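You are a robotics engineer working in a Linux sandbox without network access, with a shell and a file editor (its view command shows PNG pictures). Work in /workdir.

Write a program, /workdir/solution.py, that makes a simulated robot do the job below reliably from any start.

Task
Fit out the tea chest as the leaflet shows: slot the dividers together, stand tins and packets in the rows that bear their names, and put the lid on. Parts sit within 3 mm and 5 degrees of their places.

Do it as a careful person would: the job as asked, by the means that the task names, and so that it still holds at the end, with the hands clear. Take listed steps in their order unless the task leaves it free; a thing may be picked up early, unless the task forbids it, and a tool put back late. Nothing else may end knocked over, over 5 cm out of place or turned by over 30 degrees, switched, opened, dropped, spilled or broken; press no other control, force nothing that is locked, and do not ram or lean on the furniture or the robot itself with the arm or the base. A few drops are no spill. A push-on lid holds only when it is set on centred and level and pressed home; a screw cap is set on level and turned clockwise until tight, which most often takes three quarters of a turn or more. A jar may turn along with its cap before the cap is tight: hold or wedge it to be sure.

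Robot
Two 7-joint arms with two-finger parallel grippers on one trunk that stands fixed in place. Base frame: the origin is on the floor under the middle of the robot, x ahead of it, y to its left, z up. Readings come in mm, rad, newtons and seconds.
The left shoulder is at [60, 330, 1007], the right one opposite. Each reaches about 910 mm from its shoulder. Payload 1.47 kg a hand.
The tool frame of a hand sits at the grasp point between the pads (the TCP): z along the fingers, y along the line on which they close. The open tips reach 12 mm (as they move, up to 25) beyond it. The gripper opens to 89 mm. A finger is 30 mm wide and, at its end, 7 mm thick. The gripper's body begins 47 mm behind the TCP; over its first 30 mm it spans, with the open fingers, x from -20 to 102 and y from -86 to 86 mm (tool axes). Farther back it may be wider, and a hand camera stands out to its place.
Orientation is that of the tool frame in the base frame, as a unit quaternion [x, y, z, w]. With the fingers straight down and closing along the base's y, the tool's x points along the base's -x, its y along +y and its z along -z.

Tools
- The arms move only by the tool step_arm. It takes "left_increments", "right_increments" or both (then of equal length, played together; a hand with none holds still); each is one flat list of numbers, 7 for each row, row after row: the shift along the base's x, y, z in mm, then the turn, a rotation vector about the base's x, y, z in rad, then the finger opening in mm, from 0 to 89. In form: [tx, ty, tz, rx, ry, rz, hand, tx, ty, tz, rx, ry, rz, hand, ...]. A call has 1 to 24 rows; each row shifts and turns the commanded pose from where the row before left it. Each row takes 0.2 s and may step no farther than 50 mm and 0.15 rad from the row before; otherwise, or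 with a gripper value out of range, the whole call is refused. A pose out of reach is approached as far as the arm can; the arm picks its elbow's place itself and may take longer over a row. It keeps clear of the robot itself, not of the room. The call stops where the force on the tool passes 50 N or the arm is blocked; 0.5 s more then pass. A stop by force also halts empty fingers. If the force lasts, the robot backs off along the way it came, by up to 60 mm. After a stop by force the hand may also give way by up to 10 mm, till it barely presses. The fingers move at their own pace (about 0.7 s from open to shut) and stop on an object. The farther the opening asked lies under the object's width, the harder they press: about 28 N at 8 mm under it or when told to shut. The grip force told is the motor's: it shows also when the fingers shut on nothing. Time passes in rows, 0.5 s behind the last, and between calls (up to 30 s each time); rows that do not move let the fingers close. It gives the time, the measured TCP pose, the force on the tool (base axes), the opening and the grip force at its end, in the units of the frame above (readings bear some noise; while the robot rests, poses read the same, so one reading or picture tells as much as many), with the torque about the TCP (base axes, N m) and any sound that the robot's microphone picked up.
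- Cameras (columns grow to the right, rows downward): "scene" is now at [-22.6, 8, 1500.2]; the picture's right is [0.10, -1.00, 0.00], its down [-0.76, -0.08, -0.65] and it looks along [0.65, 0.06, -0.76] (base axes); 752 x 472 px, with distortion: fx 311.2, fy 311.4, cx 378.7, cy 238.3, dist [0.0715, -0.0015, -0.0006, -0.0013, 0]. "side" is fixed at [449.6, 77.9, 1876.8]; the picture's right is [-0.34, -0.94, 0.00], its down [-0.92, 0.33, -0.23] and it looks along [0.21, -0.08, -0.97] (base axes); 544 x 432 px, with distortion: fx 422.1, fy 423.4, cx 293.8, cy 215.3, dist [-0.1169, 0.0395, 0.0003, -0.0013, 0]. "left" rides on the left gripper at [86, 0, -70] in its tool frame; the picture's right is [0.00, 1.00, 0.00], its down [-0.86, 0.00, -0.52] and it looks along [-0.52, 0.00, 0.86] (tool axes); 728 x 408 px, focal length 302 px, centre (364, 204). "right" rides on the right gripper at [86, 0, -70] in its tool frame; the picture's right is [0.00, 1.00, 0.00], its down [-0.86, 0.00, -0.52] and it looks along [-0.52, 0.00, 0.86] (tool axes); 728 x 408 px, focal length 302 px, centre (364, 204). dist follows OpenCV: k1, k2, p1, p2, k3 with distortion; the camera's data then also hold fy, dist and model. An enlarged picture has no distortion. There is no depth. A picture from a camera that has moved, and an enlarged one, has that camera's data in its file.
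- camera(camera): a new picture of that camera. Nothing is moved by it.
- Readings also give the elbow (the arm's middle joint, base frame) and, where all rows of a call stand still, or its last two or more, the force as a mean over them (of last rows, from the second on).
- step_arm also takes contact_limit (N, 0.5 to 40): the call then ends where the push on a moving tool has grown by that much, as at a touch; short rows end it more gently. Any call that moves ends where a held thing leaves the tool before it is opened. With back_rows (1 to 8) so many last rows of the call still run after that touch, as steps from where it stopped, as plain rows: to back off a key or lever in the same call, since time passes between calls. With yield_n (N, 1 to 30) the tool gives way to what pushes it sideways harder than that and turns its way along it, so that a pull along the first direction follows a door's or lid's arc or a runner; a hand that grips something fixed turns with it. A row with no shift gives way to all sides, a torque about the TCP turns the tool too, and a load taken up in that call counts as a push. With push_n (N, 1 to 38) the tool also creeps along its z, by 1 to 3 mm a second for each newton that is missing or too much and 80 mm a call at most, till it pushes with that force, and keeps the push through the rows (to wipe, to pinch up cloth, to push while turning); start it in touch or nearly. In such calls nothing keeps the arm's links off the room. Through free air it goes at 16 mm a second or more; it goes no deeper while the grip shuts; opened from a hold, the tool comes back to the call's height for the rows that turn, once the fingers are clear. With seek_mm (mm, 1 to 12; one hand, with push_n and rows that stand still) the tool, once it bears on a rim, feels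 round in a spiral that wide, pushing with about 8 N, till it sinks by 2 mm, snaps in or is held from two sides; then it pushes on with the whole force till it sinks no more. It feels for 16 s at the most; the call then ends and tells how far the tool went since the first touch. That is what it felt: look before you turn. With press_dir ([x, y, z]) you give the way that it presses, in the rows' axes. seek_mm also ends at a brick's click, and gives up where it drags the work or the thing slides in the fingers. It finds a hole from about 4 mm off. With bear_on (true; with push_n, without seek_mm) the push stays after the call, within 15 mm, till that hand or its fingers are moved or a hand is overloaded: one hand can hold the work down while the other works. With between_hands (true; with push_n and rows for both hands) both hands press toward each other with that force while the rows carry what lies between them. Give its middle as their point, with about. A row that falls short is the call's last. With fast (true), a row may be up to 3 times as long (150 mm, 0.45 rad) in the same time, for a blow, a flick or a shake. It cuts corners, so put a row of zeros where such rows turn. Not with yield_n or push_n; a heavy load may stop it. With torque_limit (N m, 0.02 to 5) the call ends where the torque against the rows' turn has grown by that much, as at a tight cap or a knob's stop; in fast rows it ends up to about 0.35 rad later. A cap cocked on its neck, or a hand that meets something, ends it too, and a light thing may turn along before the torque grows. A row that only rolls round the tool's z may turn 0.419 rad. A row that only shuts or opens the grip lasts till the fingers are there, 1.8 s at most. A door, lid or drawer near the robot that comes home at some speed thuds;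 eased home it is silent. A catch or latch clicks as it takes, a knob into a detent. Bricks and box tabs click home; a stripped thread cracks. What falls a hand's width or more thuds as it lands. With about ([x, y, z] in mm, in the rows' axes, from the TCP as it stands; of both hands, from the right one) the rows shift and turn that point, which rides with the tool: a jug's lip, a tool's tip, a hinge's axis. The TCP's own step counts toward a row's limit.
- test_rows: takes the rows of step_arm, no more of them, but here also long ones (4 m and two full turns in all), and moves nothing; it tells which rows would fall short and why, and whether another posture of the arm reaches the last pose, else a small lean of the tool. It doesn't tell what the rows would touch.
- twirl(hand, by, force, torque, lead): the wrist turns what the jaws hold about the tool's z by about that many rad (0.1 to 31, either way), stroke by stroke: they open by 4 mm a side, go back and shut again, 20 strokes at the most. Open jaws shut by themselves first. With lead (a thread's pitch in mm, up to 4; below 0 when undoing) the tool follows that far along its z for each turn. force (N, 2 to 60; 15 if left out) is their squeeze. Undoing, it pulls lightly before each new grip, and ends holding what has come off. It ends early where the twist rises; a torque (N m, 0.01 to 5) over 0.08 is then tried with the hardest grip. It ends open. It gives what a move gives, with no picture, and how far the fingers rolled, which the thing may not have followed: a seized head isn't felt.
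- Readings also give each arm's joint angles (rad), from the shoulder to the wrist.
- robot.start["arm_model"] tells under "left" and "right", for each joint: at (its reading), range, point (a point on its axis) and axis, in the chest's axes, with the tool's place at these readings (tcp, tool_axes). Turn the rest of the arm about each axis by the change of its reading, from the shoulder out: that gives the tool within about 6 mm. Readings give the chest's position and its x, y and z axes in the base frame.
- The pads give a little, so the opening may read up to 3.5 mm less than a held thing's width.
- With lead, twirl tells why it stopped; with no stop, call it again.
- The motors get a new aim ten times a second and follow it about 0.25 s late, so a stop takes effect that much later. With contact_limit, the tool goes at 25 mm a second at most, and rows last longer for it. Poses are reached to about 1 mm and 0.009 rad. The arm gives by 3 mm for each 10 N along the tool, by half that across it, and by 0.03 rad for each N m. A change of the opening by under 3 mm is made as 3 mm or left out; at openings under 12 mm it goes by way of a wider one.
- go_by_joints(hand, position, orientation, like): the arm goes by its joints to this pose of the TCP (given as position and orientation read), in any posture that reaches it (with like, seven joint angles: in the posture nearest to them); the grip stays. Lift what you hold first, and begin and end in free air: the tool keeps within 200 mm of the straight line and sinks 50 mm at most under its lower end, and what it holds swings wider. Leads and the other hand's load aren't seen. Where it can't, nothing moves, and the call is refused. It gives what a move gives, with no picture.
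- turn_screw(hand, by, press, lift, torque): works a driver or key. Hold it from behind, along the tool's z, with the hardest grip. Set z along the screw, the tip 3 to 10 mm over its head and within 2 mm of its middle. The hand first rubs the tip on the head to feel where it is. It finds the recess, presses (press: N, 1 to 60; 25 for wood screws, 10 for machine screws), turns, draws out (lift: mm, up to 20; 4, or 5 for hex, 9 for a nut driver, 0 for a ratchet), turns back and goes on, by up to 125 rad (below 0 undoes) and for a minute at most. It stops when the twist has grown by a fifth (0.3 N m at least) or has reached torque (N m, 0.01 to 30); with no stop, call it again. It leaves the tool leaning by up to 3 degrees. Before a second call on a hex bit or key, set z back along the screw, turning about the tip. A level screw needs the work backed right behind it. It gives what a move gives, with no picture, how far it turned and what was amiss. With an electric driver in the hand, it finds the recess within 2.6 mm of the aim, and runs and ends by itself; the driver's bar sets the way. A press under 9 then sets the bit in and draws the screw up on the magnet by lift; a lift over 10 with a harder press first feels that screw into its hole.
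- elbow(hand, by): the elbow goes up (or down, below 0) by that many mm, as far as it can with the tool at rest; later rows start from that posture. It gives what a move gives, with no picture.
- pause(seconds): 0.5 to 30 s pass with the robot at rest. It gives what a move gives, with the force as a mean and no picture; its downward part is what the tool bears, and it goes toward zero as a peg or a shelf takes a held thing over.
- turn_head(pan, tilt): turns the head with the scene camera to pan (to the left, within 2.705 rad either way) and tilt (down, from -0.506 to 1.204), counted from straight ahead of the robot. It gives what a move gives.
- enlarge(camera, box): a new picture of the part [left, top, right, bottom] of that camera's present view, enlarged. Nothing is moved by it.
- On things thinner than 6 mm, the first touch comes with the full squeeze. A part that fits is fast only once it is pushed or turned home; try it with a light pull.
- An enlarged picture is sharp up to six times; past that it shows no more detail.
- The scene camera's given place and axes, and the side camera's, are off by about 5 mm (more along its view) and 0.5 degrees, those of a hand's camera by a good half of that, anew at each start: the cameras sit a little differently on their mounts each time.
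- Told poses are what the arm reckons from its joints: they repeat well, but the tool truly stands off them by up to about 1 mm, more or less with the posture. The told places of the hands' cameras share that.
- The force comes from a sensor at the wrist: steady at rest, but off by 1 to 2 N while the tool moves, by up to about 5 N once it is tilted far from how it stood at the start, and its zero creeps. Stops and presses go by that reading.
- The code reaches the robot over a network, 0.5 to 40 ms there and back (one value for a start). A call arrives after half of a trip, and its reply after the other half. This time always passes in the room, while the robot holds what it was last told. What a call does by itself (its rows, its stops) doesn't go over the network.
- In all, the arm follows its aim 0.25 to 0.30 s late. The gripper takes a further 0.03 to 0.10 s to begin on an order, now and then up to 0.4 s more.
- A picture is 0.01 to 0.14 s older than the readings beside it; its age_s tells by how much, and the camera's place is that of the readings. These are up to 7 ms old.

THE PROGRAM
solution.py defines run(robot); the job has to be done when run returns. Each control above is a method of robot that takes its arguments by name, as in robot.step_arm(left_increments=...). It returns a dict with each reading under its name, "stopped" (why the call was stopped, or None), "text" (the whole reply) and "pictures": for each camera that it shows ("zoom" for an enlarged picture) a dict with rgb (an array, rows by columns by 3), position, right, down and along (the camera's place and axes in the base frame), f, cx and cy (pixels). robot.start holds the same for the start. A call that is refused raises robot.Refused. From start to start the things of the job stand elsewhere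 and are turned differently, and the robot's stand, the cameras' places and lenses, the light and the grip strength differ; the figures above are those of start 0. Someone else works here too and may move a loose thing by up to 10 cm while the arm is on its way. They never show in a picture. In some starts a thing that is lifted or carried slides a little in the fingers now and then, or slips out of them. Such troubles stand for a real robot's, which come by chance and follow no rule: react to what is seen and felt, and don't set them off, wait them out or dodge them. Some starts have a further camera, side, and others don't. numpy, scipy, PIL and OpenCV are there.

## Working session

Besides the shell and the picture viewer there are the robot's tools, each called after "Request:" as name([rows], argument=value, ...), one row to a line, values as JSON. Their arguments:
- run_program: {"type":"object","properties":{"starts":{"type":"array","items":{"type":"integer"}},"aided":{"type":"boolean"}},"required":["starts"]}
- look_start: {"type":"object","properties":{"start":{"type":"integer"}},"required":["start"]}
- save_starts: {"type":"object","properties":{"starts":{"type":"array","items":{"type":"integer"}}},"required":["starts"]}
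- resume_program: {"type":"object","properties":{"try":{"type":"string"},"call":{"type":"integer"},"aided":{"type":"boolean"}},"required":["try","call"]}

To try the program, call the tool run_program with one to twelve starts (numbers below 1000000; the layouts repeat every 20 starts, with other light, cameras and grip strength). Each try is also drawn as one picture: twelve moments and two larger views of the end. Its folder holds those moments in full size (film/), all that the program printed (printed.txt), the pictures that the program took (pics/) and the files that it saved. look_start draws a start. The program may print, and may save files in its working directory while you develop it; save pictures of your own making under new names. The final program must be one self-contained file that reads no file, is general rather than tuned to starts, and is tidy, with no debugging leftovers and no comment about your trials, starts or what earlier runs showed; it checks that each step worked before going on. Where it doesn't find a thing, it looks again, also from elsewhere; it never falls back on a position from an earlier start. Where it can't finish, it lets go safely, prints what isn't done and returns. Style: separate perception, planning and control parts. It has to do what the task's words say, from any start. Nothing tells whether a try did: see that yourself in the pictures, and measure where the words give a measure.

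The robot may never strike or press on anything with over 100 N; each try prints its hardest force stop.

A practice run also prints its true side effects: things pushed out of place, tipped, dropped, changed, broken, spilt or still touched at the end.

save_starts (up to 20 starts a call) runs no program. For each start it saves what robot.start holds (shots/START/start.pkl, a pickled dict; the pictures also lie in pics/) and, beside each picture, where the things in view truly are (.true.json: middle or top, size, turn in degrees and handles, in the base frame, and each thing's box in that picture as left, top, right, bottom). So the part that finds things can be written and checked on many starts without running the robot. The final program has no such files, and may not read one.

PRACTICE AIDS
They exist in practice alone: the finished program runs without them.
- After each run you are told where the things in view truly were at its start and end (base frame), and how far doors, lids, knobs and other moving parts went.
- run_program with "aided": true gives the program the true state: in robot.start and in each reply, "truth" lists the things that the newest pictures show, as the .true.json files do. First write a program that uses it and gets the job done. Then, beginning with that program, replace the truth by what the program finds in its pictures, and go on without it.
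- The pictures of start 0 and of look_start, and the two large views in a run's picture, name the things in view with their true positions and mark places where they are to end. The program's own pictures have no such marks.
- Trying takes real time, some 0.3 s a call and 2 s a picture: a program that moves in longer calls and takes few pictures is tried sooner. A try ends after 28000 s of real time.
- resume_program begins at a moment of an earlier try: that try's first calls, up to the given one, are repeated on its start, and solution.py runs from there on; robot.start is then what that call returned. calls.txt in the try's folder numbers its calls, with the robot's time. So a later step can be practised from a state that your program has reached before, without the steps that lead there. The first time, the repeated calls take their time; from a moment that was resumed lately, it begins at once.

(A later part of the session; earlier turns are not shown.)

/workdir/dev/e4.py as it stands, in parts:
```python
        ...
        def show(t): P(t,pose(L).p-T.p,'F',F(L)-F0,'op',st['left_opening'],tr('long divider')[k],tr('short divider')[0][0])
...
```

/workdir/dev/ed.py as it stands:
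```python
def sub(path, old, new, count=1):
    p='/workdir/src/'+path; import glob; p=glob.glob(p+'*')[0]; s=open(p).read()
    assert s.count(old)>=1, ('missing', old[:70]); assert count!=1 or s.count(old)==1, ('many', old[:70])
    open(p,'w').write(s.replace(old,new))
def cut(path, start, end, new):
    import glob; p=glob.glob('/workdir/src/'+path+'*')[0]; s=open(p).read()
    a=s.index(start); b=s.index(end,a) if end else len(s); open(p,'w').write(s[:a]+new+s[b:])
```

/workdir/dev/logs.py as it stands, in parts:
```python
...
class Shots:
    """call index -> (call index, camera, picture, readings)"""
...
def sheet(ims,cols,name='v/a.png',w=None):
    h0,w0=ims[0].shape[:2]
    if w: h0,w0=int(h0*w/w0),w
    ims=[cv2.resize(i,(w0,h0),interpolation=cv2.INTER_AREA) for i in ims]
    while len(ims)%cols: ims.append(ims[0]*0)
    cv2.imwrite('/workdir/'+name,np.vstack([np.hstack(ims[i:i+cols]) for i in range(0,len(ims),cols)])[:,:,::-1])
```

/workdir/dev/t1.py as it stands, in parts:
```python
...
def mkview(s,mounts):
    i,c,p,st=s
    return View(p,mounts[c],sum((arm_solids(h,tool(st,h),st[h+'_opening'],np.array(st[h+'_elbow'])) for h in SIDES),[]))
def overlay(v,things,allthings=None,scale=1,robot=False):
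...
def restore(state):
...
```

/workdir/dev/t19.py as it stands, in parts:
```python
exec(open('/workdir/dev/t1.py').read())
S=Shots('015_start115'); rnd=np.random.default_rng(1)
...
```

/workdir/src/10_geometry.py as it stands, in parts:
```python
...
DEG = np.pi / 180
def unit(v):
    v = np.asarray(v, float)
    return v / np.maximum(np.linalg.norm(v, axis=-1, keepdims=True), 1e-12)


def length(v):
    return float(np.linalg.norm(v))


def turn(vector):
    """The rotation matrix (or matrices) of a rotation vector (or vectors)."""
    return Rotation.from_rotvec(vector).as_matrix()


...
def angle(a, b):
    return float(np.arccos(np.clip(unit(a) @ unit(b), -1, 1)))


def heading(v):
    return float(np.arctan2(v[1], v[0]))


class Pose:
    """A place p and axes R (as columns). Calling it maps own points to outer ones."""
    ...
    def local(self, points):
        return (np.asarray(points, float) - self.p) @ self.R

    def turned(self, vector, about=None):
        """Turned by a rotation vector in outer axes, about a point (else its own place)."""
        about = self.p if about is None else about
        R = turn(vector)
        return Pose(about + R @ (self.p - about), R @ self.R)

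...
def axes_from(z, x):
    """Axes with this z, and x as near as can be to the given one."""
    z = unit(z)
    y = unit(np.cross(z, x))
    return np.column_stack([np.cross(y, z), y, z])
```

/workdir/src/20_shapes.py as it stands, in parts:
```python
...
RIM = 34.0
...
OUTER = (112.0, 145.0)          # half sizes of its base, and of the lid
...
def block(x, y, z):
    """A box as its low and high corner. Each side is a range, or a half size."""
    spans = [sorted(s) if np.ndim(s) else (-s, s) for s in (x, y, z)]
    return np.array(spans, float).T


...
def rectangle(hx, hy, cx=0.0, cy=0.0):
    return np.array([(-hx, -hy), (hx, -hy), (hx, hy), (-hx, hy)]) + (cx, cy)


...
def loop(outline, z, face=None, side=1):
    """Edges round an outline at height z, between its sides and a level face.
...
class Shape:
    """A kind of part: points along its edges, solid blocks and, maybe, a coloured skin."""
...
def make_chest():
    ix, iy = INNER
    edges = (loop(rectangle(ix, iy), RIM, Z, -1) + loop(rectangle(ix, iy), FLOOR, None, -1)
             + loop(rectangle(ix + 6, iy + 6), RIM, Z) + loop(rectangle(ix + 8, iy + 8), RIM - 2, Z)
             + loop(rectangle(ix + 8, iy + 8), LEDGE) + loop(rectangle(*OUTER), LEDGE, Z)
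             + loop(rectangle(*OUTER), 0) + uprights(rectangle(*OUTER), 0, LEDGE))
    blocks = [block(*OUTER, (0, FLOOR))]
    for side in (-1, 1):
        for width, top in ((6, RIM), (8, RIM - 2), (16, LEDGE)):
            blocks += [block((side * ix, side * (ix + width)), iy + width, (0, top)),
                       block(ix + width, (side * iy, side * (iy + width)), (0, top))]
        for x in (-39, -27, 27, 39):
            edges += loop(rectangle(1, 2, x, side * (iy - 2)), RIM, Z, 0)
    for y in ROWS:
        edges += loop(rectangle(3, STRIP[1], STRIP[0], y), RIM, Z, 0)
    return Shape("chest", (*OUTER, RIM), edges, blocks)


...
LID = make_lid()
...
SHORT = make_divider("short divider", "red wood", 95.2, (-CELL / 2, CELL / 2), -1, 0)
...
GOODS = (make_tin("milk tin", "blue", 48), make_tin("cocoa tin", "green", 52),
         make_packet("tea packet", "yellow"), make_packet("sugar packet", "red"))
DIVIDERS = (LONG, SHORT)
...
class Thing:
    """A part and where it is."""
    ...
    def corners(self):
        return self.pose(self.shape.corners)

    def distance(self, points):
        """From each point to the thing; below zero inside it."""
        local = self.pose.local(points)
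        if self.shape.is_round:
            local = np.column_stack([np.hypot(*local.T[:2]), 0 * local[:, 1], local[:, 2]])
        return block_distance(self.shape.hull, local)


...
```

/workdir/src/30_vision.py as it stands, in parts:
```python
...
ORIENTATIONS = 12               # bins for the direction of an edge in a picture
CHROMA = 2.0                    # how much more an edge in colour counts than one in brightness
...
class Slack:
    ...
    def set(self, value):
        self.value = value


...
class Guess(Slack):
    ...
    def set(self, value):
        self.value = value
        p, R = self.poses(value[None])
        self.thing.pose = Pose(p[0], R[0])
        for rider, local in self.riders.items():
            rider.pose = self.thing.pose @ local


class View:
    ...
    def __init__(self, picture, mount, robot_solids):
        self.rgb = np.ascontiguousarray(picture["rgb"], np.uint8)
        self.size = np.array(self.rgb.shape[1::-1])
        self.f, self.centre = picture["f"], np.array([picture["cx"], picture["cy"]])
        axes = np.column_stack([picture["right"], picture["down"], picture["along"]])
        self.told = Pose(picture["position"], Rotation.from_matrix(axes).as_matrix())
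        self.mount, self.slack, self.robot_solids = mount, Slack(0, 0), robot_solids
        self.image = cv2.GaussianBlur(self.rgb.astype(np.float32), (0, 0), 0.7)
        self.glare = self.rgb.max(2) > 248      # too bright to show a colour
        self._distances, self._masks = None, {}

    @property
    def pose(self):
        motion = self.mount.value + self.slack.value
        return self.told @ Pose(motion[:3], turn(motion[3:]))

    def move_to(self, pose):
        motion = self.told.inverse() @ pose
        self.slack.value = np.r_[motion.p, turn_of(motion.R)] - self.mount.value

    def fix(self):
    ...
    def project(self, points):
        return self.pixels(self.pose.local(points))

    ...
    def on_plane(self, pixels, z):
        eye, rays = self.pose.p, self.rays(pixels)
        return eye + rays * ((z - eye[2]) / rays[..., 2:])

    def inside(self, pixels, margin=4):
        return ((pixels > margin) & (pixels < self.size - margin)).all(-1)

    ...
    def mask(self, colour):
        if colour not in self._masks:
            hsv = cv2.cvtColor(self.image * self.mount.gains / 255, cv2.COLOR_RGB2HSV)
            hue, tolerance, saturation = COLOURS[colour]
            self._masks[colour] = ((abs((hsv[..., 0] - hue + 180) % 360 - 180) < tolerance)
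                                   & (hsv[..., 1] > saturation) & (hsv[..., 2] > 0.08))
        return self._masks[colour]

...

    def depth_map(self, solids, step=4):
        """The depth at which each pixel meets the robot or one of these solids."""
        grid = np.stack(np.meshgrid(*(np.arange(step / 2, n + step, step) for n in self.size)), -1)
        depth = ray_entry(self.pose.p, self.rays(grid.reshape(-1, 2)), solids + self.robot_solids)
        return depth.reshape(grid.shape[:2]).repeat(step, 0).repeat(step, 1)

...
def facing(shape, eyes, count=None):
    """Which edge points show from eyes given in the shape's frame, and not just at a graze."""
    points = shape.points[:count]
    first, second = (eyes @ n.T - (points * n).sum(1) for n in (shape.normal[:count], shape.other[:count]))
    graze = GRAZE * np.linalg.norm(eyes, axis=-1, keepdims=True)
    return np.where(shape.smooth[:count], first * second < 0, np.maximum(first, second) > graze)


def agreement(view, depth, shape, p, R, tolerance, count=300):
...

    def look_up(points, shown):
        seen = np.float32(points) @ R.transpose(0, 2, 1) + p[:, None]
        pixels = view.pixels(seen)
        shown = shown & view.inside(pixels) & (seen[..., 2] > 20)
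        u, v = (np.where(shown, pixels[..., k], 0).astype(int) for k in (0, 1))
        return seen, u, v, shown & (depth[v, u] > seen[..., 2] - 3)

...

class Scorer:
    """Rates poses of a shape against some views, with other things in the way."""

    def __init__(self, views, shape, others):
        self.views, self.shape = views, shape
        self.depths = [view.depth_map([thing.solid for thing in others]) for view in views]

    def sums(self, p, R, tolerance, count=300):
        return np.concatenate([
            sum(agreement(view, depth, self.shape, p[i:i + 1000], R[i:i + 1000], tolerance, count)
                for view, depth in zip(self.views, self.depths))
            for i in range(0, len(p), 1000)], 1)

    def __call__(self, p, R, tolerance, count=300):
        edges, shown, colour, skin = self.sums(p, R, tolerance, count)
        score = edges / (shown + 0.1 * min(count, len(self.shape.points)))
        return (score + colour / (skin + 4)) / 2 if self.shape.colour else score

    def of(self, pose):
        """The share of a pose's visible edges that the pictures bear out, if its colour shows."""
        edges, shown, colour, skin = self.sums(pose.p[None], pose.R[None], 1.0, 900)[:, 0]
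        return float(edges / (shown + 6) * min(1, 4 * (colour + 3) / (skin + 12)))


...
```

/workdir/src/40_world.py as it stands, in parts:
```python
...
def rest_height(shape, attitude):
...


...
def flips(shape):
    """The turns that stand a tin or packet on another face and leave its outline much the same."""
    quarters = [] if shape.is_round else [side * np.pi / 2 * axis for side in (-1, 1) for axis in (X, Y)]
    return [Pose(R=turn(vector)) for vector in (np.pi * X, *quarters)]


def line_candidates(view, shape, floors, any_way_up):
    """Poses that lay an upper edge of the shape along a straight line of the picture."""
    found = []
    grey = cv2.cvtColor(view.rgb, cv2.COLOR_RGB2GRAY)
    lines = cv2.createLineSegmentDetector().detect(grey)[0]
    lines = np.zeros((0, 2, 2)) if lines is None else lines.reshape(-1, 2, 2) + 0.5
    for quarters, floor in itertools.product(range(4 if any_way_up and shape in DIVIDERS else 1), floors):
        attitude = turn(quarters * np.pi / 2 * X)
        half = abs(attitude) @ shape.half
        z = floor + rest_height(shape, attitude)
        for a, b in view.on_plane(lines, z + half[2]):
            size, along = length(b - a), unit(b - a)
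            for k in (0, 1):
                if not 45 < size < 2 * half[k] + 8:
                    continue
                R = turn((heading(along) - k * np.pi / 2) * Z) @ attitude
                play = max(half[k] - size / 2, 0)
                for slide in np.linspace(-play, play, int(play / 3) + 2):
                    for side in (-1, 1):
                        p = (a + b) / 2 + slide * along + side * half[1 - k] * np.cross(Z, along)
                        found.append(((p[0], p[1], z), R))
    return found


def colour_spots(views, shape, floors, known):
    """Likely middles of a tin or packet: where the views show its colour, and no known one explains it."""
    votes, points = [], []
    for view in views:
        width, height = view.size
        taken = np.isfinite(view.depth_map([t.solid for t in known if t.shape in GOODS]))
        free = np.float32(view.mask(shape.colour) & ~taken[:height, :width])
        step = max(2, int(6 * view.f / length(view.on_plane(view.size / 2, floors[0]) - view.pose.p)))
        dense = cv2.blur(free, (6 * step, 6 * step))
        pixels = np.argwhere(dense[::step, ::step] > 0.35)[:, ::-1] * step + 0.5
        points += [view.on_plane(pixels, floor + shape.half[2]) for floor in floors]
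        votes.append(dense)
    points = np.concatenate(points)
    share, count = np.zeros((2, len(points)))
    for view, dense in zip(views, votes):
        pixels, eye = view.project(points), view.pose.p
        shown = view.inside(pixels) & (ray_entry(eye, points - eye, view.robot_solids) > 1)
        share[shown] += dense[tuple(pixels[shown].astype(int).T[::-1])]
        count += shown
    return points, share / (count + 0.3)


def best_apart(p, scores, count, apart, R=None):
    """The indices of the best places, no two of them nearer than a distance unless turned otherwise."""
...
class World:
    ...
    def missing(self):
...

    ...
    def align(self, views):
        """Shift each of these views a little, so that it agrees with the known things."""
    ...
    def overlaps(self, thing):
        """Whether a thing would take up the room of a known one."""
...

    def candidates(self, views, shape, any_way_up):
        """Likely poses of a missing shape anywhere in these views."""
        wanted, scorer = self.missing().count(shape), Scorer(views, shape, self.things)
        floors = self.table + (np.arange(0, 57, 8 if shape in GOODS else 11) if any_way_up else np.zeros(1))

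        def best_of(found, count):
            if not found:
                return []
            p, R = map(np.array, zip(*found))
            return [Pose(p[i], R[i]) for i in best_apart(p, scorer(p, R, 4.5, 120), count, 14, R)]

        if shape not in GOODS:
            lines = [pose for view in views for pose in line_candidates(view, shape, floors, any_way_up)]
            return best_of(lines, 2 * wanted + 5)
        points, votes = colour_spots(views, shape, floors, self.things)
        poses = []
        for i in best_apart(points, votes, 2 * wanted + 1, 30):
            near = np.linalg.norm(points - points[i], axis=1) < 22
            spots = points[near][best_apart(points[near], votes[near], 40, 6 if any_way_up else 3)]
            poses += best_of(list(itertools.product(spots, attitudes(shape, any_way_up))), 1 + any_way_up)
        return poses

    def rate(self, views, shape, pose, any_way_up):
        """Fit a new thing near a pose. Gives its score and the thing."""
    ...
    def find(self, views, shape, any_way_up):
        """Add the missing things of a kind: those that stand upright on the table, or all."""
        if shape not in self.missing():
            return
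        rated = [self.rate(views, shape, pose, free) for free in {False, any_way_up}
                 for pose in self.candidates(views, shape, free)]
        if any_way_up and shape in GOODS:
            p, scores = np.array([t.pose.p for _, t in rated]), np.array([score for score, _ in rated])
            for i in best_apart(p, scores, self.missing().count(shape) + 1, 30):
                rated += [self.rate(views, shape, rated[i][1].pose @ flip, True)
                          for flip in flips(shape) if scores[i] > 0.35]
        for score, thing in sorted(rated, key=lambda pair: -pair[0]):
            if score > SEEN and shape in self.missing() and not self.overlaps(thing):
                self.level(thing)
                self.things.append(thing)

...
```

```bash
cd /workdir; cat > /tmp/e.py <<'E'
import sys; sys.path.insert(0,'/workdir/dev')
from ed import *
sub('20','''    for side in (-1, 1):
        for width, top in ((6, RIM)''','''    guides = []
    for side in (-1, 1):
        for width, top in ((6, RIM)''')
sub('20','''            edges += loop(rectangle(1, 2, x, side * (iy - 2)), RIM, Z, 0)
''','''            edges += loop(rectangle(1, 2, x, side * (iy - 2)), RIM, Z, 0)
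            guides.append(block((x - 1, x + 1), (side * (iy - 4), side * iy), (0, RIM)))
''')
sub('20','''    return Shape("chest", (*OUTER, RIM), edges, blocks)
''','''    chest = Shape("chest", (*OUTER, RIM), edges, blocks)
    chest.hull = np.array(blocks + guides)
    return chest
''')
sub('30','''    def depth_map(self''','''    @functools.cached_property
    def lines(self):
        """The picture's straight edges, as pairs of pixels."""
        lines = cv2.createLineSegmentDetector().detect(cv2.cvtColor(self.rgb, cv2.COLOR_RGB2GRAY))[0]
        return np.zeros((0, 2, 2)) if lines is None else lines.reshape(-1, 2, 2) + 0.5

    def look_up(self, depth, seen, shown):
        """The row and column of points in the camera's frame, and which of them nothing hides."""
        pixels = self.pixels(seen)
        shown = shown & self.inside(pixels) & (seen[..., 2] > 20)
        u, v = (np.where(shown, pixels[..., k], 0).astype(int) for k in (0, 1))
        return v, u, shown & (depth[v, u] > seen[..., 2] - 3)

    def edge_match(self, depth, seen, along, shown, tolerance):
        """How many such points lie on edges that run along these ways, and how many show."""
        v, u, shown = self.look_up(depth, seen, shown)
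        du, dv = (along[..., k] * seen[..., 2] - seen[..., k] * along[..., 2] for k in (0, 1))
        bins = np.rint(np.arctan2(dv, du) * (ORIENTATIONS / np.pi)).astype(int) % ORIENTATIONS
        reach = np.maximum(tolerance * self.f / np.maximum(seen[..., 2], 20), 1.5) + 0.7
        match = np.clip(1.3 * (1 - self.distances[bins, v, u] / reach), 0, 1)
        return np.array([(match * shown).sum(-1), shown.sum(-1)])

    def depth_map(self''')
cut('30','''    def look_up(points, shown):''','''class Scorer:''','''    def turned(vectors):
        return np.float32(vectors) @ R.transpose(0, 2, 1)

    sums = np.zeros((4, len(p)))
    sums[:2] = view.edge_match(depth, turned(shape.points[:count]) + p[:, None],
                               turned(shape.along[:count]), facing(shape, eyes, count), tolerance)
    if shape.colour:
        front = eyes @ shape.skin_normal.T > (shape.skin * shape.skin_normal).sum(1) + 30
        v, u, shown = view.look_up(depth, turned(shape.skin) + p[:, None], front)
        coloured = view.mask(shape.colour)[v, u] & shown
        sums[2:] = coloured.sum(1), (coloured | shown & ~view.glare[v, u]).sum(1)
    return sums


''')
cut('30','''    @property
    def distances(self):''','''    @functools.cached_property
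    def lines''','''    @functools.cached_property
    def distances(self):
        """For each direction, each pixel's distance to the nearest edge that runs that way."""
        smooth = cv2.GaussianBlur(self.image, (0, 0), 0.7)
        grey = smooth.mean(2, keepdims=True)
        smooth, gain = grey + CHROMA * (smooth - grey), 1 / (0.5 + grey / 200)
        gx, gy = (cv2.Sobel(smooth, -1, *d) * gain for d in ((1, 0), (0, 1)))
        xx, yy, xy = ((a * b).sum(2) for a, b in ((gx, gx), (gy, gy), (gx, gy)))
        across, strength = 0.5 * np.arctan2(2 * xy, xx - yy), np.sqrt(xx + yy)
        least = max(26.0, 2.6 * float(np.median(strength)))
        edges = cv2.Canny((strength * np.cos(across)).astype(np.int16),
                          (strength * np.sin(across)).astype(np.int16),
                          least, 1.7 * least, L2gradient=True) > 0
        bins = (across + np.pi / 2) * ORIENTATIONS / np.pi
        gap = [abs((bins - k + ORIENTATIONS / 2) % ORIENTATIONS - ORIENTATIONS / 2)
               for k in range(ORIENTATIONS)]
        return np.array([cv2.distanceTransform(np.uint8(~(edges & (g < 1.1))), cv2.DIST_L2, 3) for g in gap])

''')
sub('30','self._distances, self._masks = None, {}','self._masks = {}')
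cut('40','def line_candidates','def colour_spots','''def level_lines(view, z):
    """The long straight edges of a picture, were they all at one height."""
    lines = view.on_plane(view.lines, z)
    return lines[np.linalg.norm(lines[:, 1] - lines[:, 0], axis=1) > 45]


def lines_in_space(views, table, known, count=60):
    """The straight edges near the table that the views agree on best, but for those of known things."""
    depths = [view.depth_map([thing.solid for thing in known]) for view in views]
    heights = table + np.array([(a, b) for a in range(0, 100, 3) for b in range(0, 100, 3) if abs(a - b) < 42])
    shares, found = np.linspace(0.05, 0.95, 7)[:, None], []
    for view in views:
        for line in view.project(level_lines(view, table + 20)):
            ends = view.on_plane(line, heights[:, :, None])
            along = ends[:, 1:] - ends[:, :1]
            points = ends[:, :1] + shares * along
            matched, shown = sum(
                other.edge_match(depth, other.pose.local(points), along @ other.pose.R, True, 1.5)
                for other, depth in zip(views, depths))
            score = matched / (shown + 10) * (abs(unit(along)[:, 0, 2]) < 0.45)
            best = score.argmax()
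            if min(np.median(thing.distance(points[best])) for thing in known) > 2.5:
                found.append((score[best], ends[best]))
    return [ends for _, ends in sorted(found, key=lambda pair: -pair[0])[:count]]


def poses_along(shape, lines, rolls, floors):
    """Poses, rolled by so many degrees, that lay an edge of the shape along one of the lines."""
    found = []
    for (a, b), k in itertools.product(lines, (0, 1)):
        along, play = unit(b - a), shape.half[k] - length(b - a) / 2
        if play < -4:
            continue
        slides = np.outer(np.linspace(-play, play, int(abs(play) / 3) + 2), along)
        frame = axes_from(np.cross(along, np.cross(Z, along)), along) @ turn(-k * np.pi / 2 * Z)
        for R in turn(np.outer(rolls, along) * DEG) @ frame:
            for offset in shape.corners[shape.corners[:, k] > 0] * (np.arange(3) != k):
                p = (a + b) / 2 - R @ offset + slides
                lowest = p[:, 2] - rest_height(shape, R)
                found += [(q, R) for q in p[(lowest > floors[0] - 3) & (lowest < floors[-1] + 3)]]
    return found


''')
sub('40','''        floors = self.table + (np.arange(0, 57, 8 if shape in GOODS else 11) if any_way_up else np.zeros(1))
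''','''        floors = self.table + np.arange(0, 57 if any_way_up else 1, 8)
''')
sub('40','''        if shape not in GOODS:
            lines = [pose for view in views for pose in line_candidates(view, shape, floors, any_way_up)]
            return best_of(lines, 2 * wanted + 5)
''','''        if shape not in GOODS and any_way_up:
            rolls = range(-18, 19, 3) if shape is LID else range(0, 360, 15)
            lines = lines_in_space(views, self.table, self.things)
            return best_of(poses_along(shape, lines, rolls, floors), 2 * wanted + 3)
        if shape not in GOODS:
            top = self.table + np.ptp(shape.corners[:, 2])
            lines = [line for view in views for line in level_lines(view, top)]
            return best_of(poses_along(shape, lines, [0], floors), 2 * wanted + 5)
''')
E
python3 /tmp/e.py; grep -n "LID.corners\|shape.corners\|\.corners" src/*.py | head -30
```

```text
src/20_shapes.py:87:        self.corners = np.array(list(itertools.product(
src/20_shapes.py:205:        return self.pose(self.shape.corners)
src/40_world.py:10:    return -(shape.corners @ attitude[2]).min()
src/40_world.py:64:            for offset in shape.corners[shape.corners[:, k] > 0] * (np.arange(3) != k):
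src/40_world.py:396:            top = self.table + np.ptp(shape.corners[:, 2])
src/40_world.py:413:        in_view = np.any([view.inside(view.project(thing.corners)) for view in views], 0).mean()
src/50_planning.py:94:        corners = thing.corners
src/50_planning.py:211:    return tool + way * (thing.corners[:, 2].max() + 8 - lowest) / way[2]
src/65_lookout.py:35:            views = [self.rig.zoom("scene", chest.corners)]
src/65_lookout.py:101:            view = self.rig.zoom(camera, np.concatenate([thing.corners, world.chest.corners]))
src/65_lookout.py:134:        views = [self.rig.view(arm.side), *(self.rig.zoom(camera, lid.corners) for camera in ("scene", helper.side))]
src/70_skills.py:217:        arm.touch_down(arm.load.corners[:, 2].min() - self.world.table + 8)
```

```bash
cd /workdir; cat > /tmp/e.py <<'E'
import sys; sys.path.insert(0,'/workdir/dev')
from ed import *
sub('40','''    found = []
    for (a, b), k in''','''    found, box = [], np.minimum(shape.corners, shape.half)
    for (a, b), k in''')
sub('40','shape.corners[shape.corners[:, k] > 0] * (np','box[box[:, k] > 0] * (np')
sub('40','top = self.table + np.ptp(shape.corners[:, 2])','top = self.table + rest_height(shape, np.eye(3)) + shape.half[2]')
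E
python3 /tmp/e.py
cat > dev/t20.py <<'E'
# offline: candidates for a missing divider or lid.  args run:lastcall:shape
exec(open('/workdir/dev/t1.py').read())
np.set_printoptions(precision=1)
def case(run,last):
    S=Shots(run); idx=[i for i in S.at if i<=last][-9:]
    W,m=restore(S.log[idx[-1]][2]['state']); views=[mkview(S[i],m) for i in idx]
    W.align([v for v,i in zip(views,idx) if S.at[i][0]!='scene'])
    truth=[t for i in idx for t in S.log[i][2].get('truth',[])]
    return W,views,truth
if __name__=='__main__':
  for a in sys.argv[1:]:
    run,last=a.split(':'); W,views,truth=case(run,int(last))
    for shape in set(W.missing()):
        t0=time.time(); c=W.candidates(views,shape,True); t1=time.time()
        print(a,shape.name,f'{t1-t0:.0f}s',{(tuple(t['centre']),t['yaw'],t['tilt']) for t in truth if t['name']==shape.name})
        sc=Scorer(views,shape,W.things)
        for p in c:
            s,t=W.rate(views,shape,p,True)
            print(f'  {sc(p.p[None],p.R[None],4.5,120)[0]:.2f}',p.p,f'{heading(p.x)/DEG:.0f} {angle(p.z,Z)/DEG:.0f} -> {s:.2f}',t.pose.p,f'{heading(t.pose.x)/DEG:.0f} {angle(t.pose.z,Z)/DEG:.0f}',W.overlaps(t))
        print(f'  rating {time.time()-t1:.0f}s')
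E
(python3 dev/t20.py 016_start119:336 016_start118:328 016_start118:156 016_start120:60 > /tmp/a.txt 2>&1 &  python3 dev/t20.py 016_start117:60 016_start118:261 016_start120:92 016_start117:195 > /tmp/b.txt 2>&1; wait); cat /tmp/a.txt /tmp/b.txt
```

```text
016_start119:336 lid 12s set()
  0.86 [749.  288.3 746.4] -0 6 -> 0.71 [747.8 287.8 747.5] -0 6 False
  0.63 [441.7  23.9 792.7] 89 15 -> 0.00 [441.5  24.3 791.9] 89 15 False
  0.62 [1014.3  -95.2  774.7] -90 9 -> 0.00 [1014.4  -95.2  773.2] -90 8 False
  0.61 [739.8 283.  757. ] 0 8 -> 0.72 [747.7 287.7 747.7] -0 6 False
  0.60 [1006.8  -84.   790.9] -91 9 -> 0.00 [1007.3  -90.3  792.4] -89 10 False
  rating 15s
016_start118:328 short divider 23s {((589.0, 229.0, 753.0), -70.0, 86), ((670.0, 106.0, 750.0), -180.0, 1)}
  0.92 [589.4 228.8 752.5] -70 90 -> 0.79 [588.9 228.9 752.2] -70 85 False
  0.84 [777.6  81.5 741.9] -91 15 -> 0.85 [778.2  78.6 741.3] -90 15 True
  0.82 [763.9   6.4 755.3] -90 165 -> 0.67 [768.3   7.6 747.8] -90 177 True
  0.82 [767.   73.3 756. ] -90 30 -> 0.66 [768.7  73.5 747.9] -90 4 True
  0.82 [589.4 228.8 752.5] -70 90 -> 0.69 [588.9 228.9 752.2] -70 95 False
  rating 11s
016_start118:156 short divider 15s {((590.0, 282.0, 741.0), -104.0, 90), ((558.0, 345.0, 742.0), -90.0, 0)}
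  0.82 [628.2 343.7 746.3] 90 15 -> 0.70 [630.9 345.1 741.6] 90 1 True
  0.81 [766.9  81.8 756. ] -90 30 -> 0.61 [768.8  78.  756. ] -90 37 True
  0.81 [778.    0.7 740.3] -90 15 -> 0.85 [777.7   0.9 741.2] -90 15 True
  0.81 [763.2  71.2 755.3] -90 165 -> 0.65 [768.3  73.3 747.6] -90 177 True
  0.80 [668.8 172.1 742.5] -0 150 -> 0.61 [669.4 172.6 742.7] -0 151 True
  rating 13s
016_start120:60 long divider 49s {((795.0, 44.0, 734.0), -90.0, 77), ((859.0, 40.0, 742.0), -90.0, 0)}
  0.86 [793.9  45.6 734.8] 90 75 -> 0.75 [794.4  44.6 734. ] 90 74 False
  0.86 [862.6  39.5 744.1] -90 0 -> 0.70 [859.   40.3 742.1] -90 0 True
  0.85 [794.1  46.1 731.1] 90 90 -> 0.64 [793.9  44.6 734. ] 90 103 False
  0.85 [862.6  39.5 744.1] -90 180 -> 0.53 [859.   40.3 742.1] -90 180 True
  0.84 [854.9  39.5 748.5] -90 60 -> 0.50 [856.1  40.3 747.1] -90 58 True
  rating 11s
016_start117:60 long divider 43s {((859.0, 40.0, 742.0), -90.0, 0), ((713.0, 40.0, 763.0), -93.0, 38)}
  0.88 [713.9  40.8 763.1] -93 45 -> 0.74 [712.7  40.  763. ] -93 37 False
  0.82 [862.8  37.4 744.1] -90 0 -> 0.73 [859.6  40.  742.2] -90 1 True
  0.82 [855.2  37.4 748.5] -90 60 -> 0.51 [856.9  40.  747.5] -90 52 True
  0.81 [713.9  40.8 763.1] -93 135 -> 0.68 [712.6  40.  763. ] -93 143 False
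  0.80 [862.8  37.4 744.1] -90 180 -> 0.59 [859.6  40.  742.1] -90 179 True
  rating 13s
016_start118:261 short divider 17s {((670.0, 105.0, 750.0), 180.0, 0), ((589.0, 229.0, 753.0), -70.0, 86)}
  0.92 [588.8 229.9 752.6] -70 90 -> 0.79 [588.8 228.9 752.3] -70 85 False
  0.85 [589.4 229.6 753.1] -70 90 -> 0.67 [588.8 228.9 752.2] -70 95 False
  0.80 [630.8 343.3 749.6] 90 0 -> 0.78 [631.2 345.  741.9] 90 0 True
  0.77 [762.8  12.9 762.2] -89 150 -> 0.48 [762.8  12.6 757.8] -90 156 True
  0.77 [759.5  -4.4 760.4] -89 165 -> 0.47 [762.8  -0.8 757.7] -90 156 True
  rating 11s
016_start120:92 long divider 38s {((795.0, 44.0, 734.0), -90.0, 77), ((842.0, 40.0, 737.0), -90.0, 60)}
  0.95 [842.8  40.4 735.5] -90 60 -> 0.76 [842.1  40.4 736.7] -90 59 False
  0.92 [842.3  40.2 736.5] 90 120 -> 0.64 [842.1  40.4 736.4] 90 121 False
  0.83 [794.5  43.  739.5] 90 60 -> 0.71 [795.6  44.4 726.8] 90 72 True
  0.82 [793.7  43.1 744.1] 90 120 -> 0.46 [794.6  44.6 743.2] 90 128 True
  0.80 [843.3 -24.8 736.5] 90 60 -> 0.53 [842.2 -25.6 736.6] 90 58 False
  rating 16s
016_start117:195 long divider 25s {((636.0, 40.0, 750.0), -90.0, 0), ((705.0, 26.0, 753.0), -81.0, 88)}
  0.96 [704.6  25.6 753.7] -81 90 -> 0.79 [704.6  25.7 752.6] -81 87 False
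  0.92 [704.6  25.6 753.7] -81 90 -> 0.67 [704.7  25.7 752.4] -81 93 False
  0.82 [694.5  89.2 746.8] -81 90 -> 0.65 [694.1  90.5 745.6] -81 87 True
  0.81 [701.   48.3 751. ] -81 90 -> 0.55 [701.2  48.1 749.9] -81 93 False
  0.79 [715.2 -37.9 759.2] 99 90 -> 0.56 [715.  -39.2 759.5] 99 87 False
  rating 8s
```

```bash
cd /workdir; cat > /tmp/e.py <<'E'
import sys; sys.path.insert(0,'/workdir/dev')
from ed import *
sub('40','''            return [Pose(p[i], R[i]) for i in best_apart(p, scorer(p, R, 4.5, 120), count, 14, R)]
''','''            best = [Pose(p[i], R[i]) for i in best_apart(p, scorer(p, R, 4.5, 120), 10 * count, 14, R)]
            return [pose for pose in best if shape in GOODS or not self.overlaps(Thing(shape, pose + 2 * Z))][:count]
''')
sub('40','''        rated = [self.rate(views, shape, pose, free) for free in {False, any_way_up}
''','''        rated = [self.rate(views, shape, pose, free) for free in {any_way_up and shape not in GOODS, any_way_up}
''')
sub('40','''        if any_way_up and shape in GOODS:
            p, scores''','''        if any_way_up and rated and shape is not LID:
            p, scores''')
sub('40','''    """The turns that stand a tin or packet on another face and leave its outline much the same."""
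    quarters = [] if shape.is_round else [side * np.pi / 2 * axis for side in (-1, 1) for axis in (X, Y)]
''','''    """The turns that stand a part on another face and leave its outline much the same."""
    is_packet = shape in GOODS and not shape.is_round
    quarters = [side * np.pi / 2 * axis for side in (-1, 1) for axis in (X, Y) if is_packet]
''')
E
python3 /tmp/e.py
(python3 dev/t20.py 016_start118:156 016_start118:186 016_start119:107 > /tmp/a.txt 2>&1 &  python3 dev/t20.py 016_start117:125 016_start118:328 016_start120:60 > /tmp/b.txt 2>&1; wait); cat /tmp/a.txt /tmp/b.txt
```

```text
016_start118:156 short divider 21s {((590.0, 282.0, 741.0), -104.0, 90), ((558.0, 345.0, 742.0), -90.0, 0)}
  0.77 [763.3   6.7 751.6] -90 90 -> 0.51 [763.7   4.4 750. ] -90 100 False
  0.76 [763.6 100.5 751.6] -90 90 -> 0.45 [763.   85.6 753.4] -90 86 True
  0.76 [595.2 337.  796.6] 90 135 -> 0.40 [594.4 336.6 796.6] 90 139 False
  0.75 [763.3  30.4 751.6] -90 90 -> 0.50 [763.8  28.2 750. ] -90 100 False
  0.75 [764.7  65.9 748.1] -90 105 -> 0.49 [763.9  69.4 750. ] -90 100 False
  rating 15s
016_start118:186 short divider 15s {((563.0, 317.0, 748.0), -97.0, 4), ((590.0, 282.0, 741.0), -104.0, 90)}
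  0.84 [585.4 343.6 808.2] 84 135 -> 0.46 [582.8 328.5 809.9] 85 139 False
  0.79 [604.4 333.8 789.2] 84 135 -> 0.50 [602.7 334.8 788.3] 85 135 False
  0.79 [590.5  75.1 762.2] 90 30 -> 0.40 [590.6  73.7 761.6] 90 29 False
  0.78 [585.4 343.6 808.2] 84 45 -> 0.45 [582.8 328.6 809.9] 85 41 False
  0.77 [581.9 326.3 808.7] 84 149 -> 0.49 [582.6 328.2 809.7] 85 144 False
  rating 9s
016_start119:107 long divider 48s {((741.0, 35.0, 755.0), -79.0, 104), ((636.0, 39.0, 750.0), -90.0, 0)}
  0.92 [741.2  33.3 754.3] 101 105 -> 0.78 [740.2  34.8 755.1] 100 103 False
  0.89 [740.2  36.5 753.9] -80 75 -> 0.66 [740.4  34.8 754.9] -80 78 False
  0.82 [753.  -28.9 760.4] 100 105 -> 0.56 [752.2 -29.8 761.8] 100 103 False
  0.81 [729.2  98.9 748.1] 101 105 -> 0.63 [728.3  99.4 748.2] 101 103 True
  0.80 [736.6  54.9 752.9] -80 75 -> 0.66 [740.4  34.8 754.9] -80 78 False
  rating 19s
016_start117:125 long divider 42s {((636.0, 40.0, 750.0), -90.0, 0), ((711.0, 40.0, 765.0), -94.0, 75)}
  0.95 [711.2  39.8 764.2] 86 75 -> 0.80 [711.   39.9 764.5] 86 74 False
  0.90 [711.2  39.8 764.2] 86 105 -> 0.68 [711.2  39.9 764.3] 86 106 False
  0.78 [706.1 -27.7 764.8] 85 75 -> 0.60 [706.  -25.8 765.8] 86 74 False
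  0.76 [705.8 -26.5 766.6] -95 105 -> 0.52 [706.2 -25.8 765.6] -94 106 False
  0.76 [710.4  25.4 764.8] 85 75 -> 0.80 [711.   39.9 764.5] 86 74 False
  rating 11s
016_start118:328 short divider 19s {((589.0, 229.0, 753.0), -70.0, 86), ((670.0, 106.0, 750.0), -180.0, 1)}
  0.92 [589.4 228.8 752.5] -70 90 -> 0.79 [588.9 228.9 752.2] -70 85 False
  0.82 [589.4 228.8 752.5] -70 90 -> 0.68 [588.9 228.9 752.2] -70 95 False
  0.79 [749.9  73.4 763.1] -90 105 -> 0.50 [750.6  73.  758.6] -90 92 False
  0.77 [750.5   6.5 763.1] -90 105 -> 0.51 [749.3   6.3 764.2] -90 99 False
  0.74 [610.8 169.  766.3] -70 90 -> 0.51 [610.9 168.4 765.6] -70 85 False
  rating 15s
016_start120:60 long divider 44s {((795.0, 44.0, 734.0), -90.0, 77), ((859.0, 40.0, 742.0), -90.0, 0)}
  0.86 [793.9  45.6 734.8] 90 75 -> 0.75 [794.4  44.6 734. ] 90 74 False
  0.85 [794.1  46.1 731.1] 90 90 -> 0.64 [793.9  44.6 734. ] 90 103 False
  0.79 [868.4  72.6 747.6] -88 150 -> 0.58 [866.9  63.1 747.4] -89 139 True
  0.78 [864.5  51.3 751.4] -87 30 -> 0.70 [859.   40.3 742.1] -90 0 True
  0.77 [794.3 -22.3 734.8] 90 105 -> 0.50 [794.2 -21.3 734.8] 90 107 False
  rating 9s
```

```bash
cd /workdir; cat > /tmp/t.py <<'E'
exec(open('/workdir/dev/t20.py').read().split("if __name__")[0])
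W,views,truth=case('016_start118',156)
T=Thing(SHORT,Pose((589.5,282,741),turn(-104*DEG*Z)@turn(np.pi/2*X)))
L=lines_in_space(views,W.table,W.things,1000)
print(len(L)); 
for i,l in enumerate(L):
    if T.distance(l).max()<12: print(i,l.ravel(),T.distance(l))
print([ (t.shape.name,t.pose.p) for t in W.things if t.shape in DIVIDERS])
print(W.overlaps(T),W.score(views,T))
ims=[overlay(v,[T],W.things+[T]) for v in (views[1],views[3],views[4],views[7])]
sheet(ims,2,w=640)
E
python3 /tmp/t.py
```

```text
293
62 [566.4 251.1 745.6 552.6 194.1 745.6] [1.8 1.7]
118 [580.  187.8 745.6 593.4 241.9 742.6] [ 1.6 -0.5]
155 [579.  185.9 745.6 593.8 241.8 745.6] [1.7 1.6]
187 [580.7 189.6 745.6 594.5 247.  742.6] [1.6 3.2]
[('long divider', array([635.7,  39.8, 749.5])), ('long divider', array([701.7,  39.6, 749.5])), ('short divider', array([558.4, 345.2, 741.6])), ('short divider', array([630.8, 345.1, 741.6]))]
False 0.5810228700361698
```

View /workdir/v/a.png

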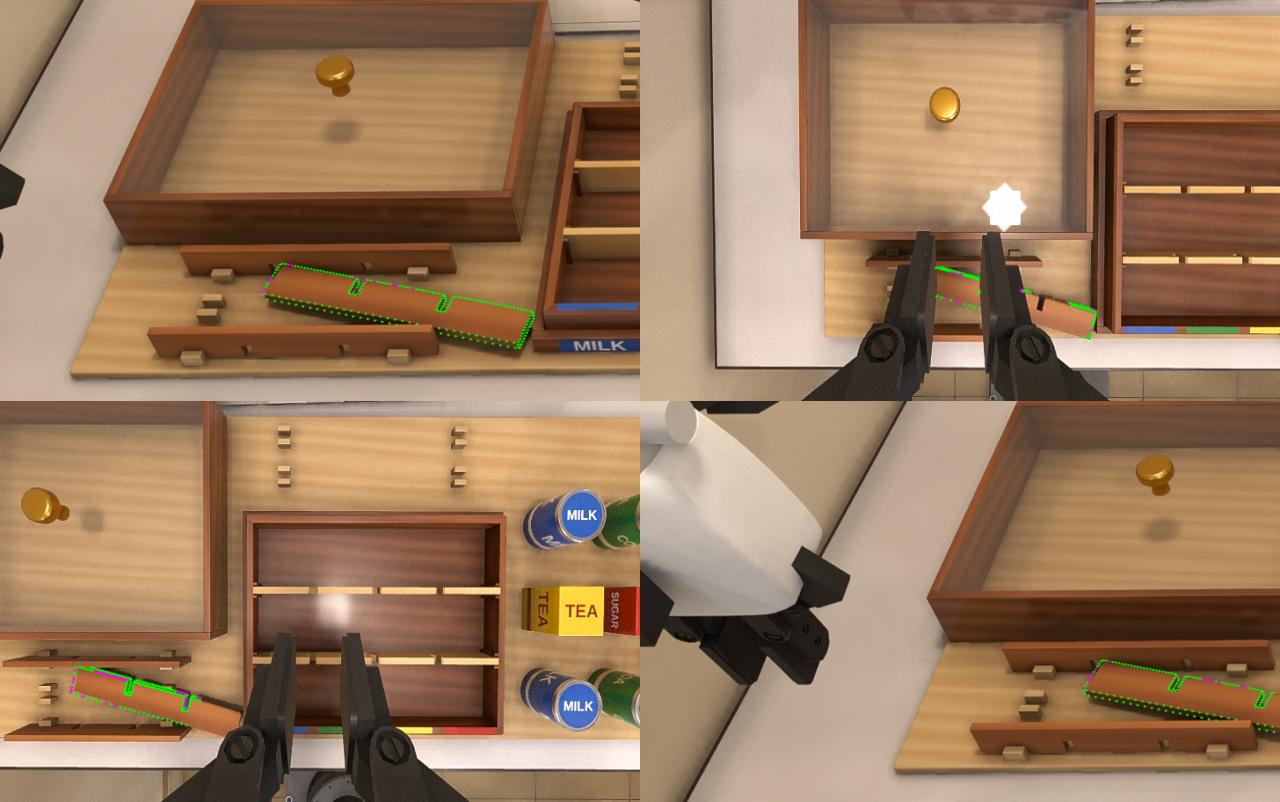

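```bash
cd /workdir; cat > /tmp/t.py <<'E'
exec(open('/workdir/dev/t20.py').read().split("if __name__")[0])
W,views,truth=case('016_start118',156)
t0=time.time(); L=lines_in_space(views,W.table,W.things,1000); print(time.time()-t0)
im=np.full((700,1300,3),255,np.uint8)
P=lambda p:(int(650-p[1]*0.9),int(700-(p[0]-400)*0.9))
for t in W.things:
    c=t.corners[[0,2,6,4]]; cv2.polylines(im,[np.array([P(q) for q in c])],True,(200,200,200))
for i,l in enumerate(L):
    h=l[:,2].mean()-W.table
    cv2.line(im,P(l[0]),P(l[1]),(255,0,0) if h<3 else (0,160,0) if h<50 else (0,0,255),2 if i<60 else 1)
sheet([im],1)
E
python3 /tmp/t.py
```

```text
4.138863801956177
```

View /workdir/v/a.png

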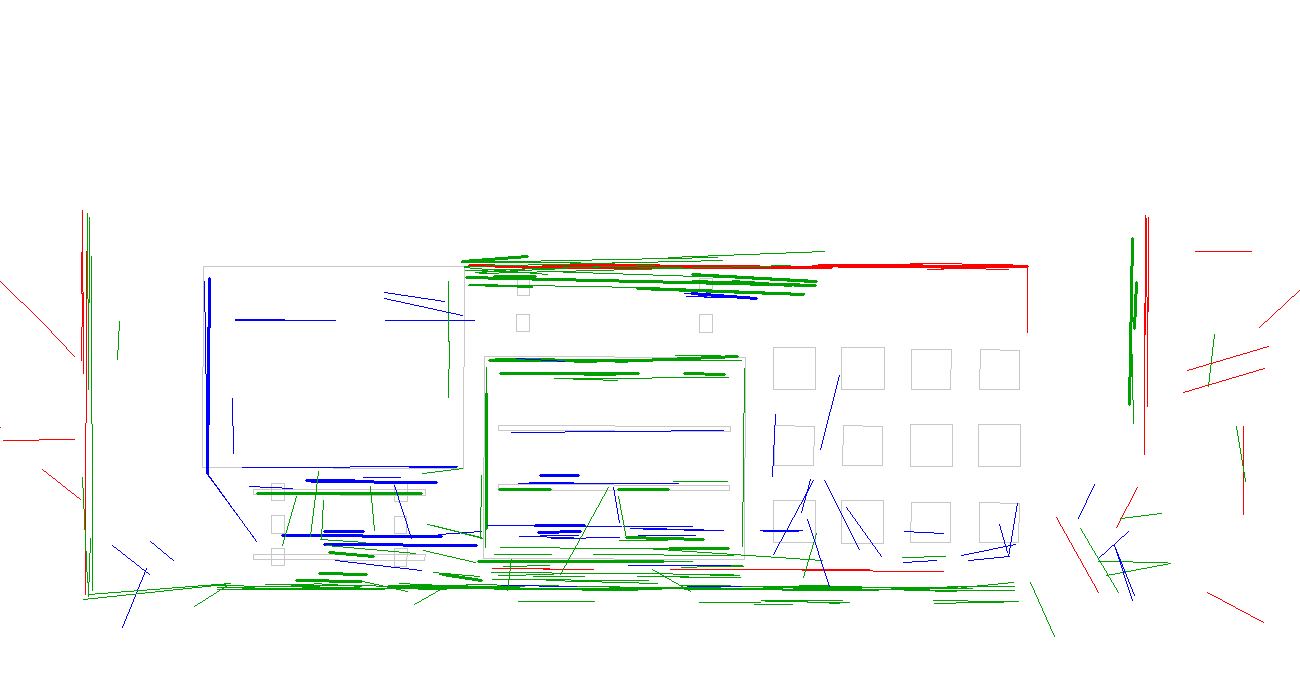

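```bash
cd /workdir; cat > /tmp/e.py <<'E'
import sys; sys.path.insert(0,'/workdir/dev')
from ed import *
cut('40','def level_lines','def poses_along','''def new_lines(view, z, known):
    """The long straight edges of a picture that no known thing explains, were they all at one height."""
    edges = view.project(np.concatenate([
        t.pose(t.shape.points[facing(t.shape, t.pose.local(view.pose.p))]) for t in known]))
    for (a, b), ends in zip(view.lines, view.on_plane(view.lines, z)):
        size, (du, dv) = length(ends[1] - ends[0]), unit(b - a)
        if size > 38:
            along, across = ((edges - (a + b) / 2) @ [[du, -dv], [dv, du]]).T
            if ((abs(along) < length(b - a) / 2) & (abs(across) < 1.3)).sum() < size / 8:
                yield ends


def lines_in_space(views, table, known, count=90):
    """The new straight edges over the table that the views agree on best."""
    depths = [view.depth_map([thing.solid for thing in known]) for view in views]
    heights = table + np.array([ends for ends in itertools.product(range(-12, 100, 3), repeat=2) if np.ptp(ends) < 42])
    shares, found = np.linspace(0.05, 0.95, 7)[:, None], []
    for view in views:
        for line in new_lines(view, table + 20, known):
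            ends = view.on_plane(view.project(line), heights[:, :, None])
            along = ends[:, 1:] - ends[:, :1]
            points = ends[:, :1] + shares * along
            matched, shown = sum(
                other.edge_match(depth, other.pose.local(points), along @ other.pose.R, True, 1.5)
                for other, depth in zip(views, depths))
            score = matched / (shown + 10) * (abs(unit(along)[:, 0, 2]) < 0.45)
            best = score.argmax()
            if heights[best].mean() > table + 1:
                found.append((score[best], ends[best]))
    return [ends for _, ends in sorted(found, key=lambda pair: -pair[0])[:count]]


''')
sub('40','for line in level_lines(view, top)]','for line in new_lines(view, top, self.things)]')
E
python3 /tmp/e.py
(python3 dev/t20.py 016_start118:156 016_start118:186 016_start119:107 016_start119:336 > /tmp/a.txt 2>&1 &  python3 dev/t20.py 016_start117:60 016_start118:328 016_start120:60 > /tmp/b.txt 2>&1; wait); cat /tmp/a.txt /tmp/b.txt
```

```text
016_start118:156 short divider 29s {((590.0, 282.0, 741.0), -104.0, 90), ((558.0, 345.0, 742.0), -90.0, 0)}
  0.87 [589.9 282.8 739.6] 75 90 -> 0.70 [589.9 282.1 740. ] 75 89 False
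  0.79 [589.9 282.8 739.6] 75 90 -> 0.63 [589.8 281.9 740.1] 75 91 False
  0.78 [573.1 219.3 742.6] -104 90 -> 0.52 [573.2 218.2 741.8] -104 89 True
  0.76 [570.  269.2 769.5] -96 161 -> 0.37 [569.5 268.5 769.8] -95 161 False
  0.75 [575.  321.4 780.6] -96 161 -> 0.38 [574.7 322.  781.1] -96 161 False
  rating 16s
016_start118:186 short divider 28s {((563.0, 317.0, 748.0), -97.0, 4), ((590.0, 282.0, 741.0), -104.0, 90)}
  0.89 [563.3 316.  748.1] 83 3 -> 0.72 [563.9 317.4 747.3] 83 3 False
  0.84 [585.4 343.6 808.2] 84 135 -> 0.46 [582.8 328.5 809.9] 85 139 False
  0.81 [564.3 318.  746.5] -97 176 -> 0.65 [564.1 317.4 747. ] -97 176 False
  0.81 [569.3 303.4 749.1] 83 150 -> 0.56 [563.4 308.3 747.5] 83 176 False
  0.80 [602.  324.7 789.4] 85 135 -> 0.50 [602.6 335.7 788.1] 85 135 False
  rating 13s
016_start119:107 long divider 63s {((741.0, 35.0, 755.0), -79.0, 104), ((636.0, 39.0, 750.0), -90.0, 0)}
  0.92 [741.2  33.3 754.3] 101 105 -> 0.78 [740.2  34.8 755.1] 100 103 False
  0.89 [740.2  36.5 753.9] -80 75 -> 0.66 [740.4  34.8 754.9] -80 78 False
  0.82 [753.  -28.9 760.4] 100 105 -> 0.56 [752.2 -29.8 761.8] 100 103 False
  0.81 [729.2  98.9 748.1] 101 105 -> 0.63 [728.3  99.4 748.2] 101 103 True
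  0.80 [736.6  54.9 752.9] -80 75 -> 0.66 [740.4  34.8 754.9] -80 78 False
  rating 19s
016_start119:336 lid 19s set()
  0.87 [748.4 288.5 746.4] -0 6 -> 0.71 [747.7 287.8 747.5] -0 6 False
  0.61 [739.8 283.  757. ] 0 8 -> 0.72 [747.7 287.7 747.7] -0 6 False
  0.60 [1006.8  -84.   790.9] -91 9 -> 0.00 [1007.3  -90.3  792.4] -89 10 False
  0.60 [493.3 259.7 785.5] -91 14 -> 0.00 [493.1 259.9 782.1] -90 12 False
  0.59 [897.   36.7 774.2] -90 9 -> 0.00 [899.5  36.9 771. ] -90 8 False
  rating 14s
016_start117:60 long divider 74s {((859.0, 40.0, 742.0), -90.0, 0), ((713.0, 40.0, 763.0), -93.0, 38)}
  0.88 [713.9  40.8 763.1] -93 45 -> 0.74 [712.7  40.  763. ] -93 37 False
  0.81 [713.9  40.8 763.1] -93 135 -> 0.68 [712.6  40.  763. ] -93 143 False
  0.80 [871.   29.6 744.5] -90 30 -> 0.73 [859.6  40.  742.3] -90 1 True
  0.80 [867.3  41.6 743.8] -90 165 -> 0.62 [864.2  41.  742.9] -90 178 True
  0.78 [871.2  63.5 744.5] -90 150 -> 0.57 [866.6  62.9 742.7] -90 151 True
  rating 14s
016_start118:328 short divider 29s {((589.0, 229.0, 753.0), -70.0, 86), ((670.0, 106.0, 750.0), -180.0, 1)}
  0.92 [589.4 228.8 752.5] -70 90 -> 0.79 [588.9 228.9 752.2] -70 85 False
  0.83 [589.5 229.6 753.1] -70 90 -> 0.68 [588.9 228.9 752.2] -70 95 False
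  0.74 [610.8 169.  766.3] -70 90 -> 0.51 [610.9 168.4 765.6] -70 85 False
  0.73 [654.4   5.9 762.4] 89 90 -> 0.43 [653.6   6.6 763.4] 89 85 False
  0.72 [595.2 212.5 756.3] -70 90 -> 0.79 [588.9 228.9 752.2] -70 85 False
  rating 17s
016_start120:60 long divider 72s {((795.0, 44.0, 734.0), -90.0, 77), ((859.0, 40.0, 742.0), -90.0, 0)}
  0.86 [793.9  45.6 734.8] 90 75 -> 0.75 [794.4  44.6 734. ] 90 74 False
  0.85 [794.1  46.1 731.1] 90 90 -> 0.64 [793.9  44.6 734. ] 90 103 False
  0.81 [515.7 263.5 768.9] 89 45 -> 0.45 [517.2 264.6 768. ] 90 36 False
  0.79 [516.2 311.  768.9] 89 135 -> 0.51 [517.5 311.9 769.1] 90 140 False
  0.79 [515.9 281.3 768.9] 89 45 -> 0.44 [517.7 280.5 768.8] 90 36 False
  rating 8s
```

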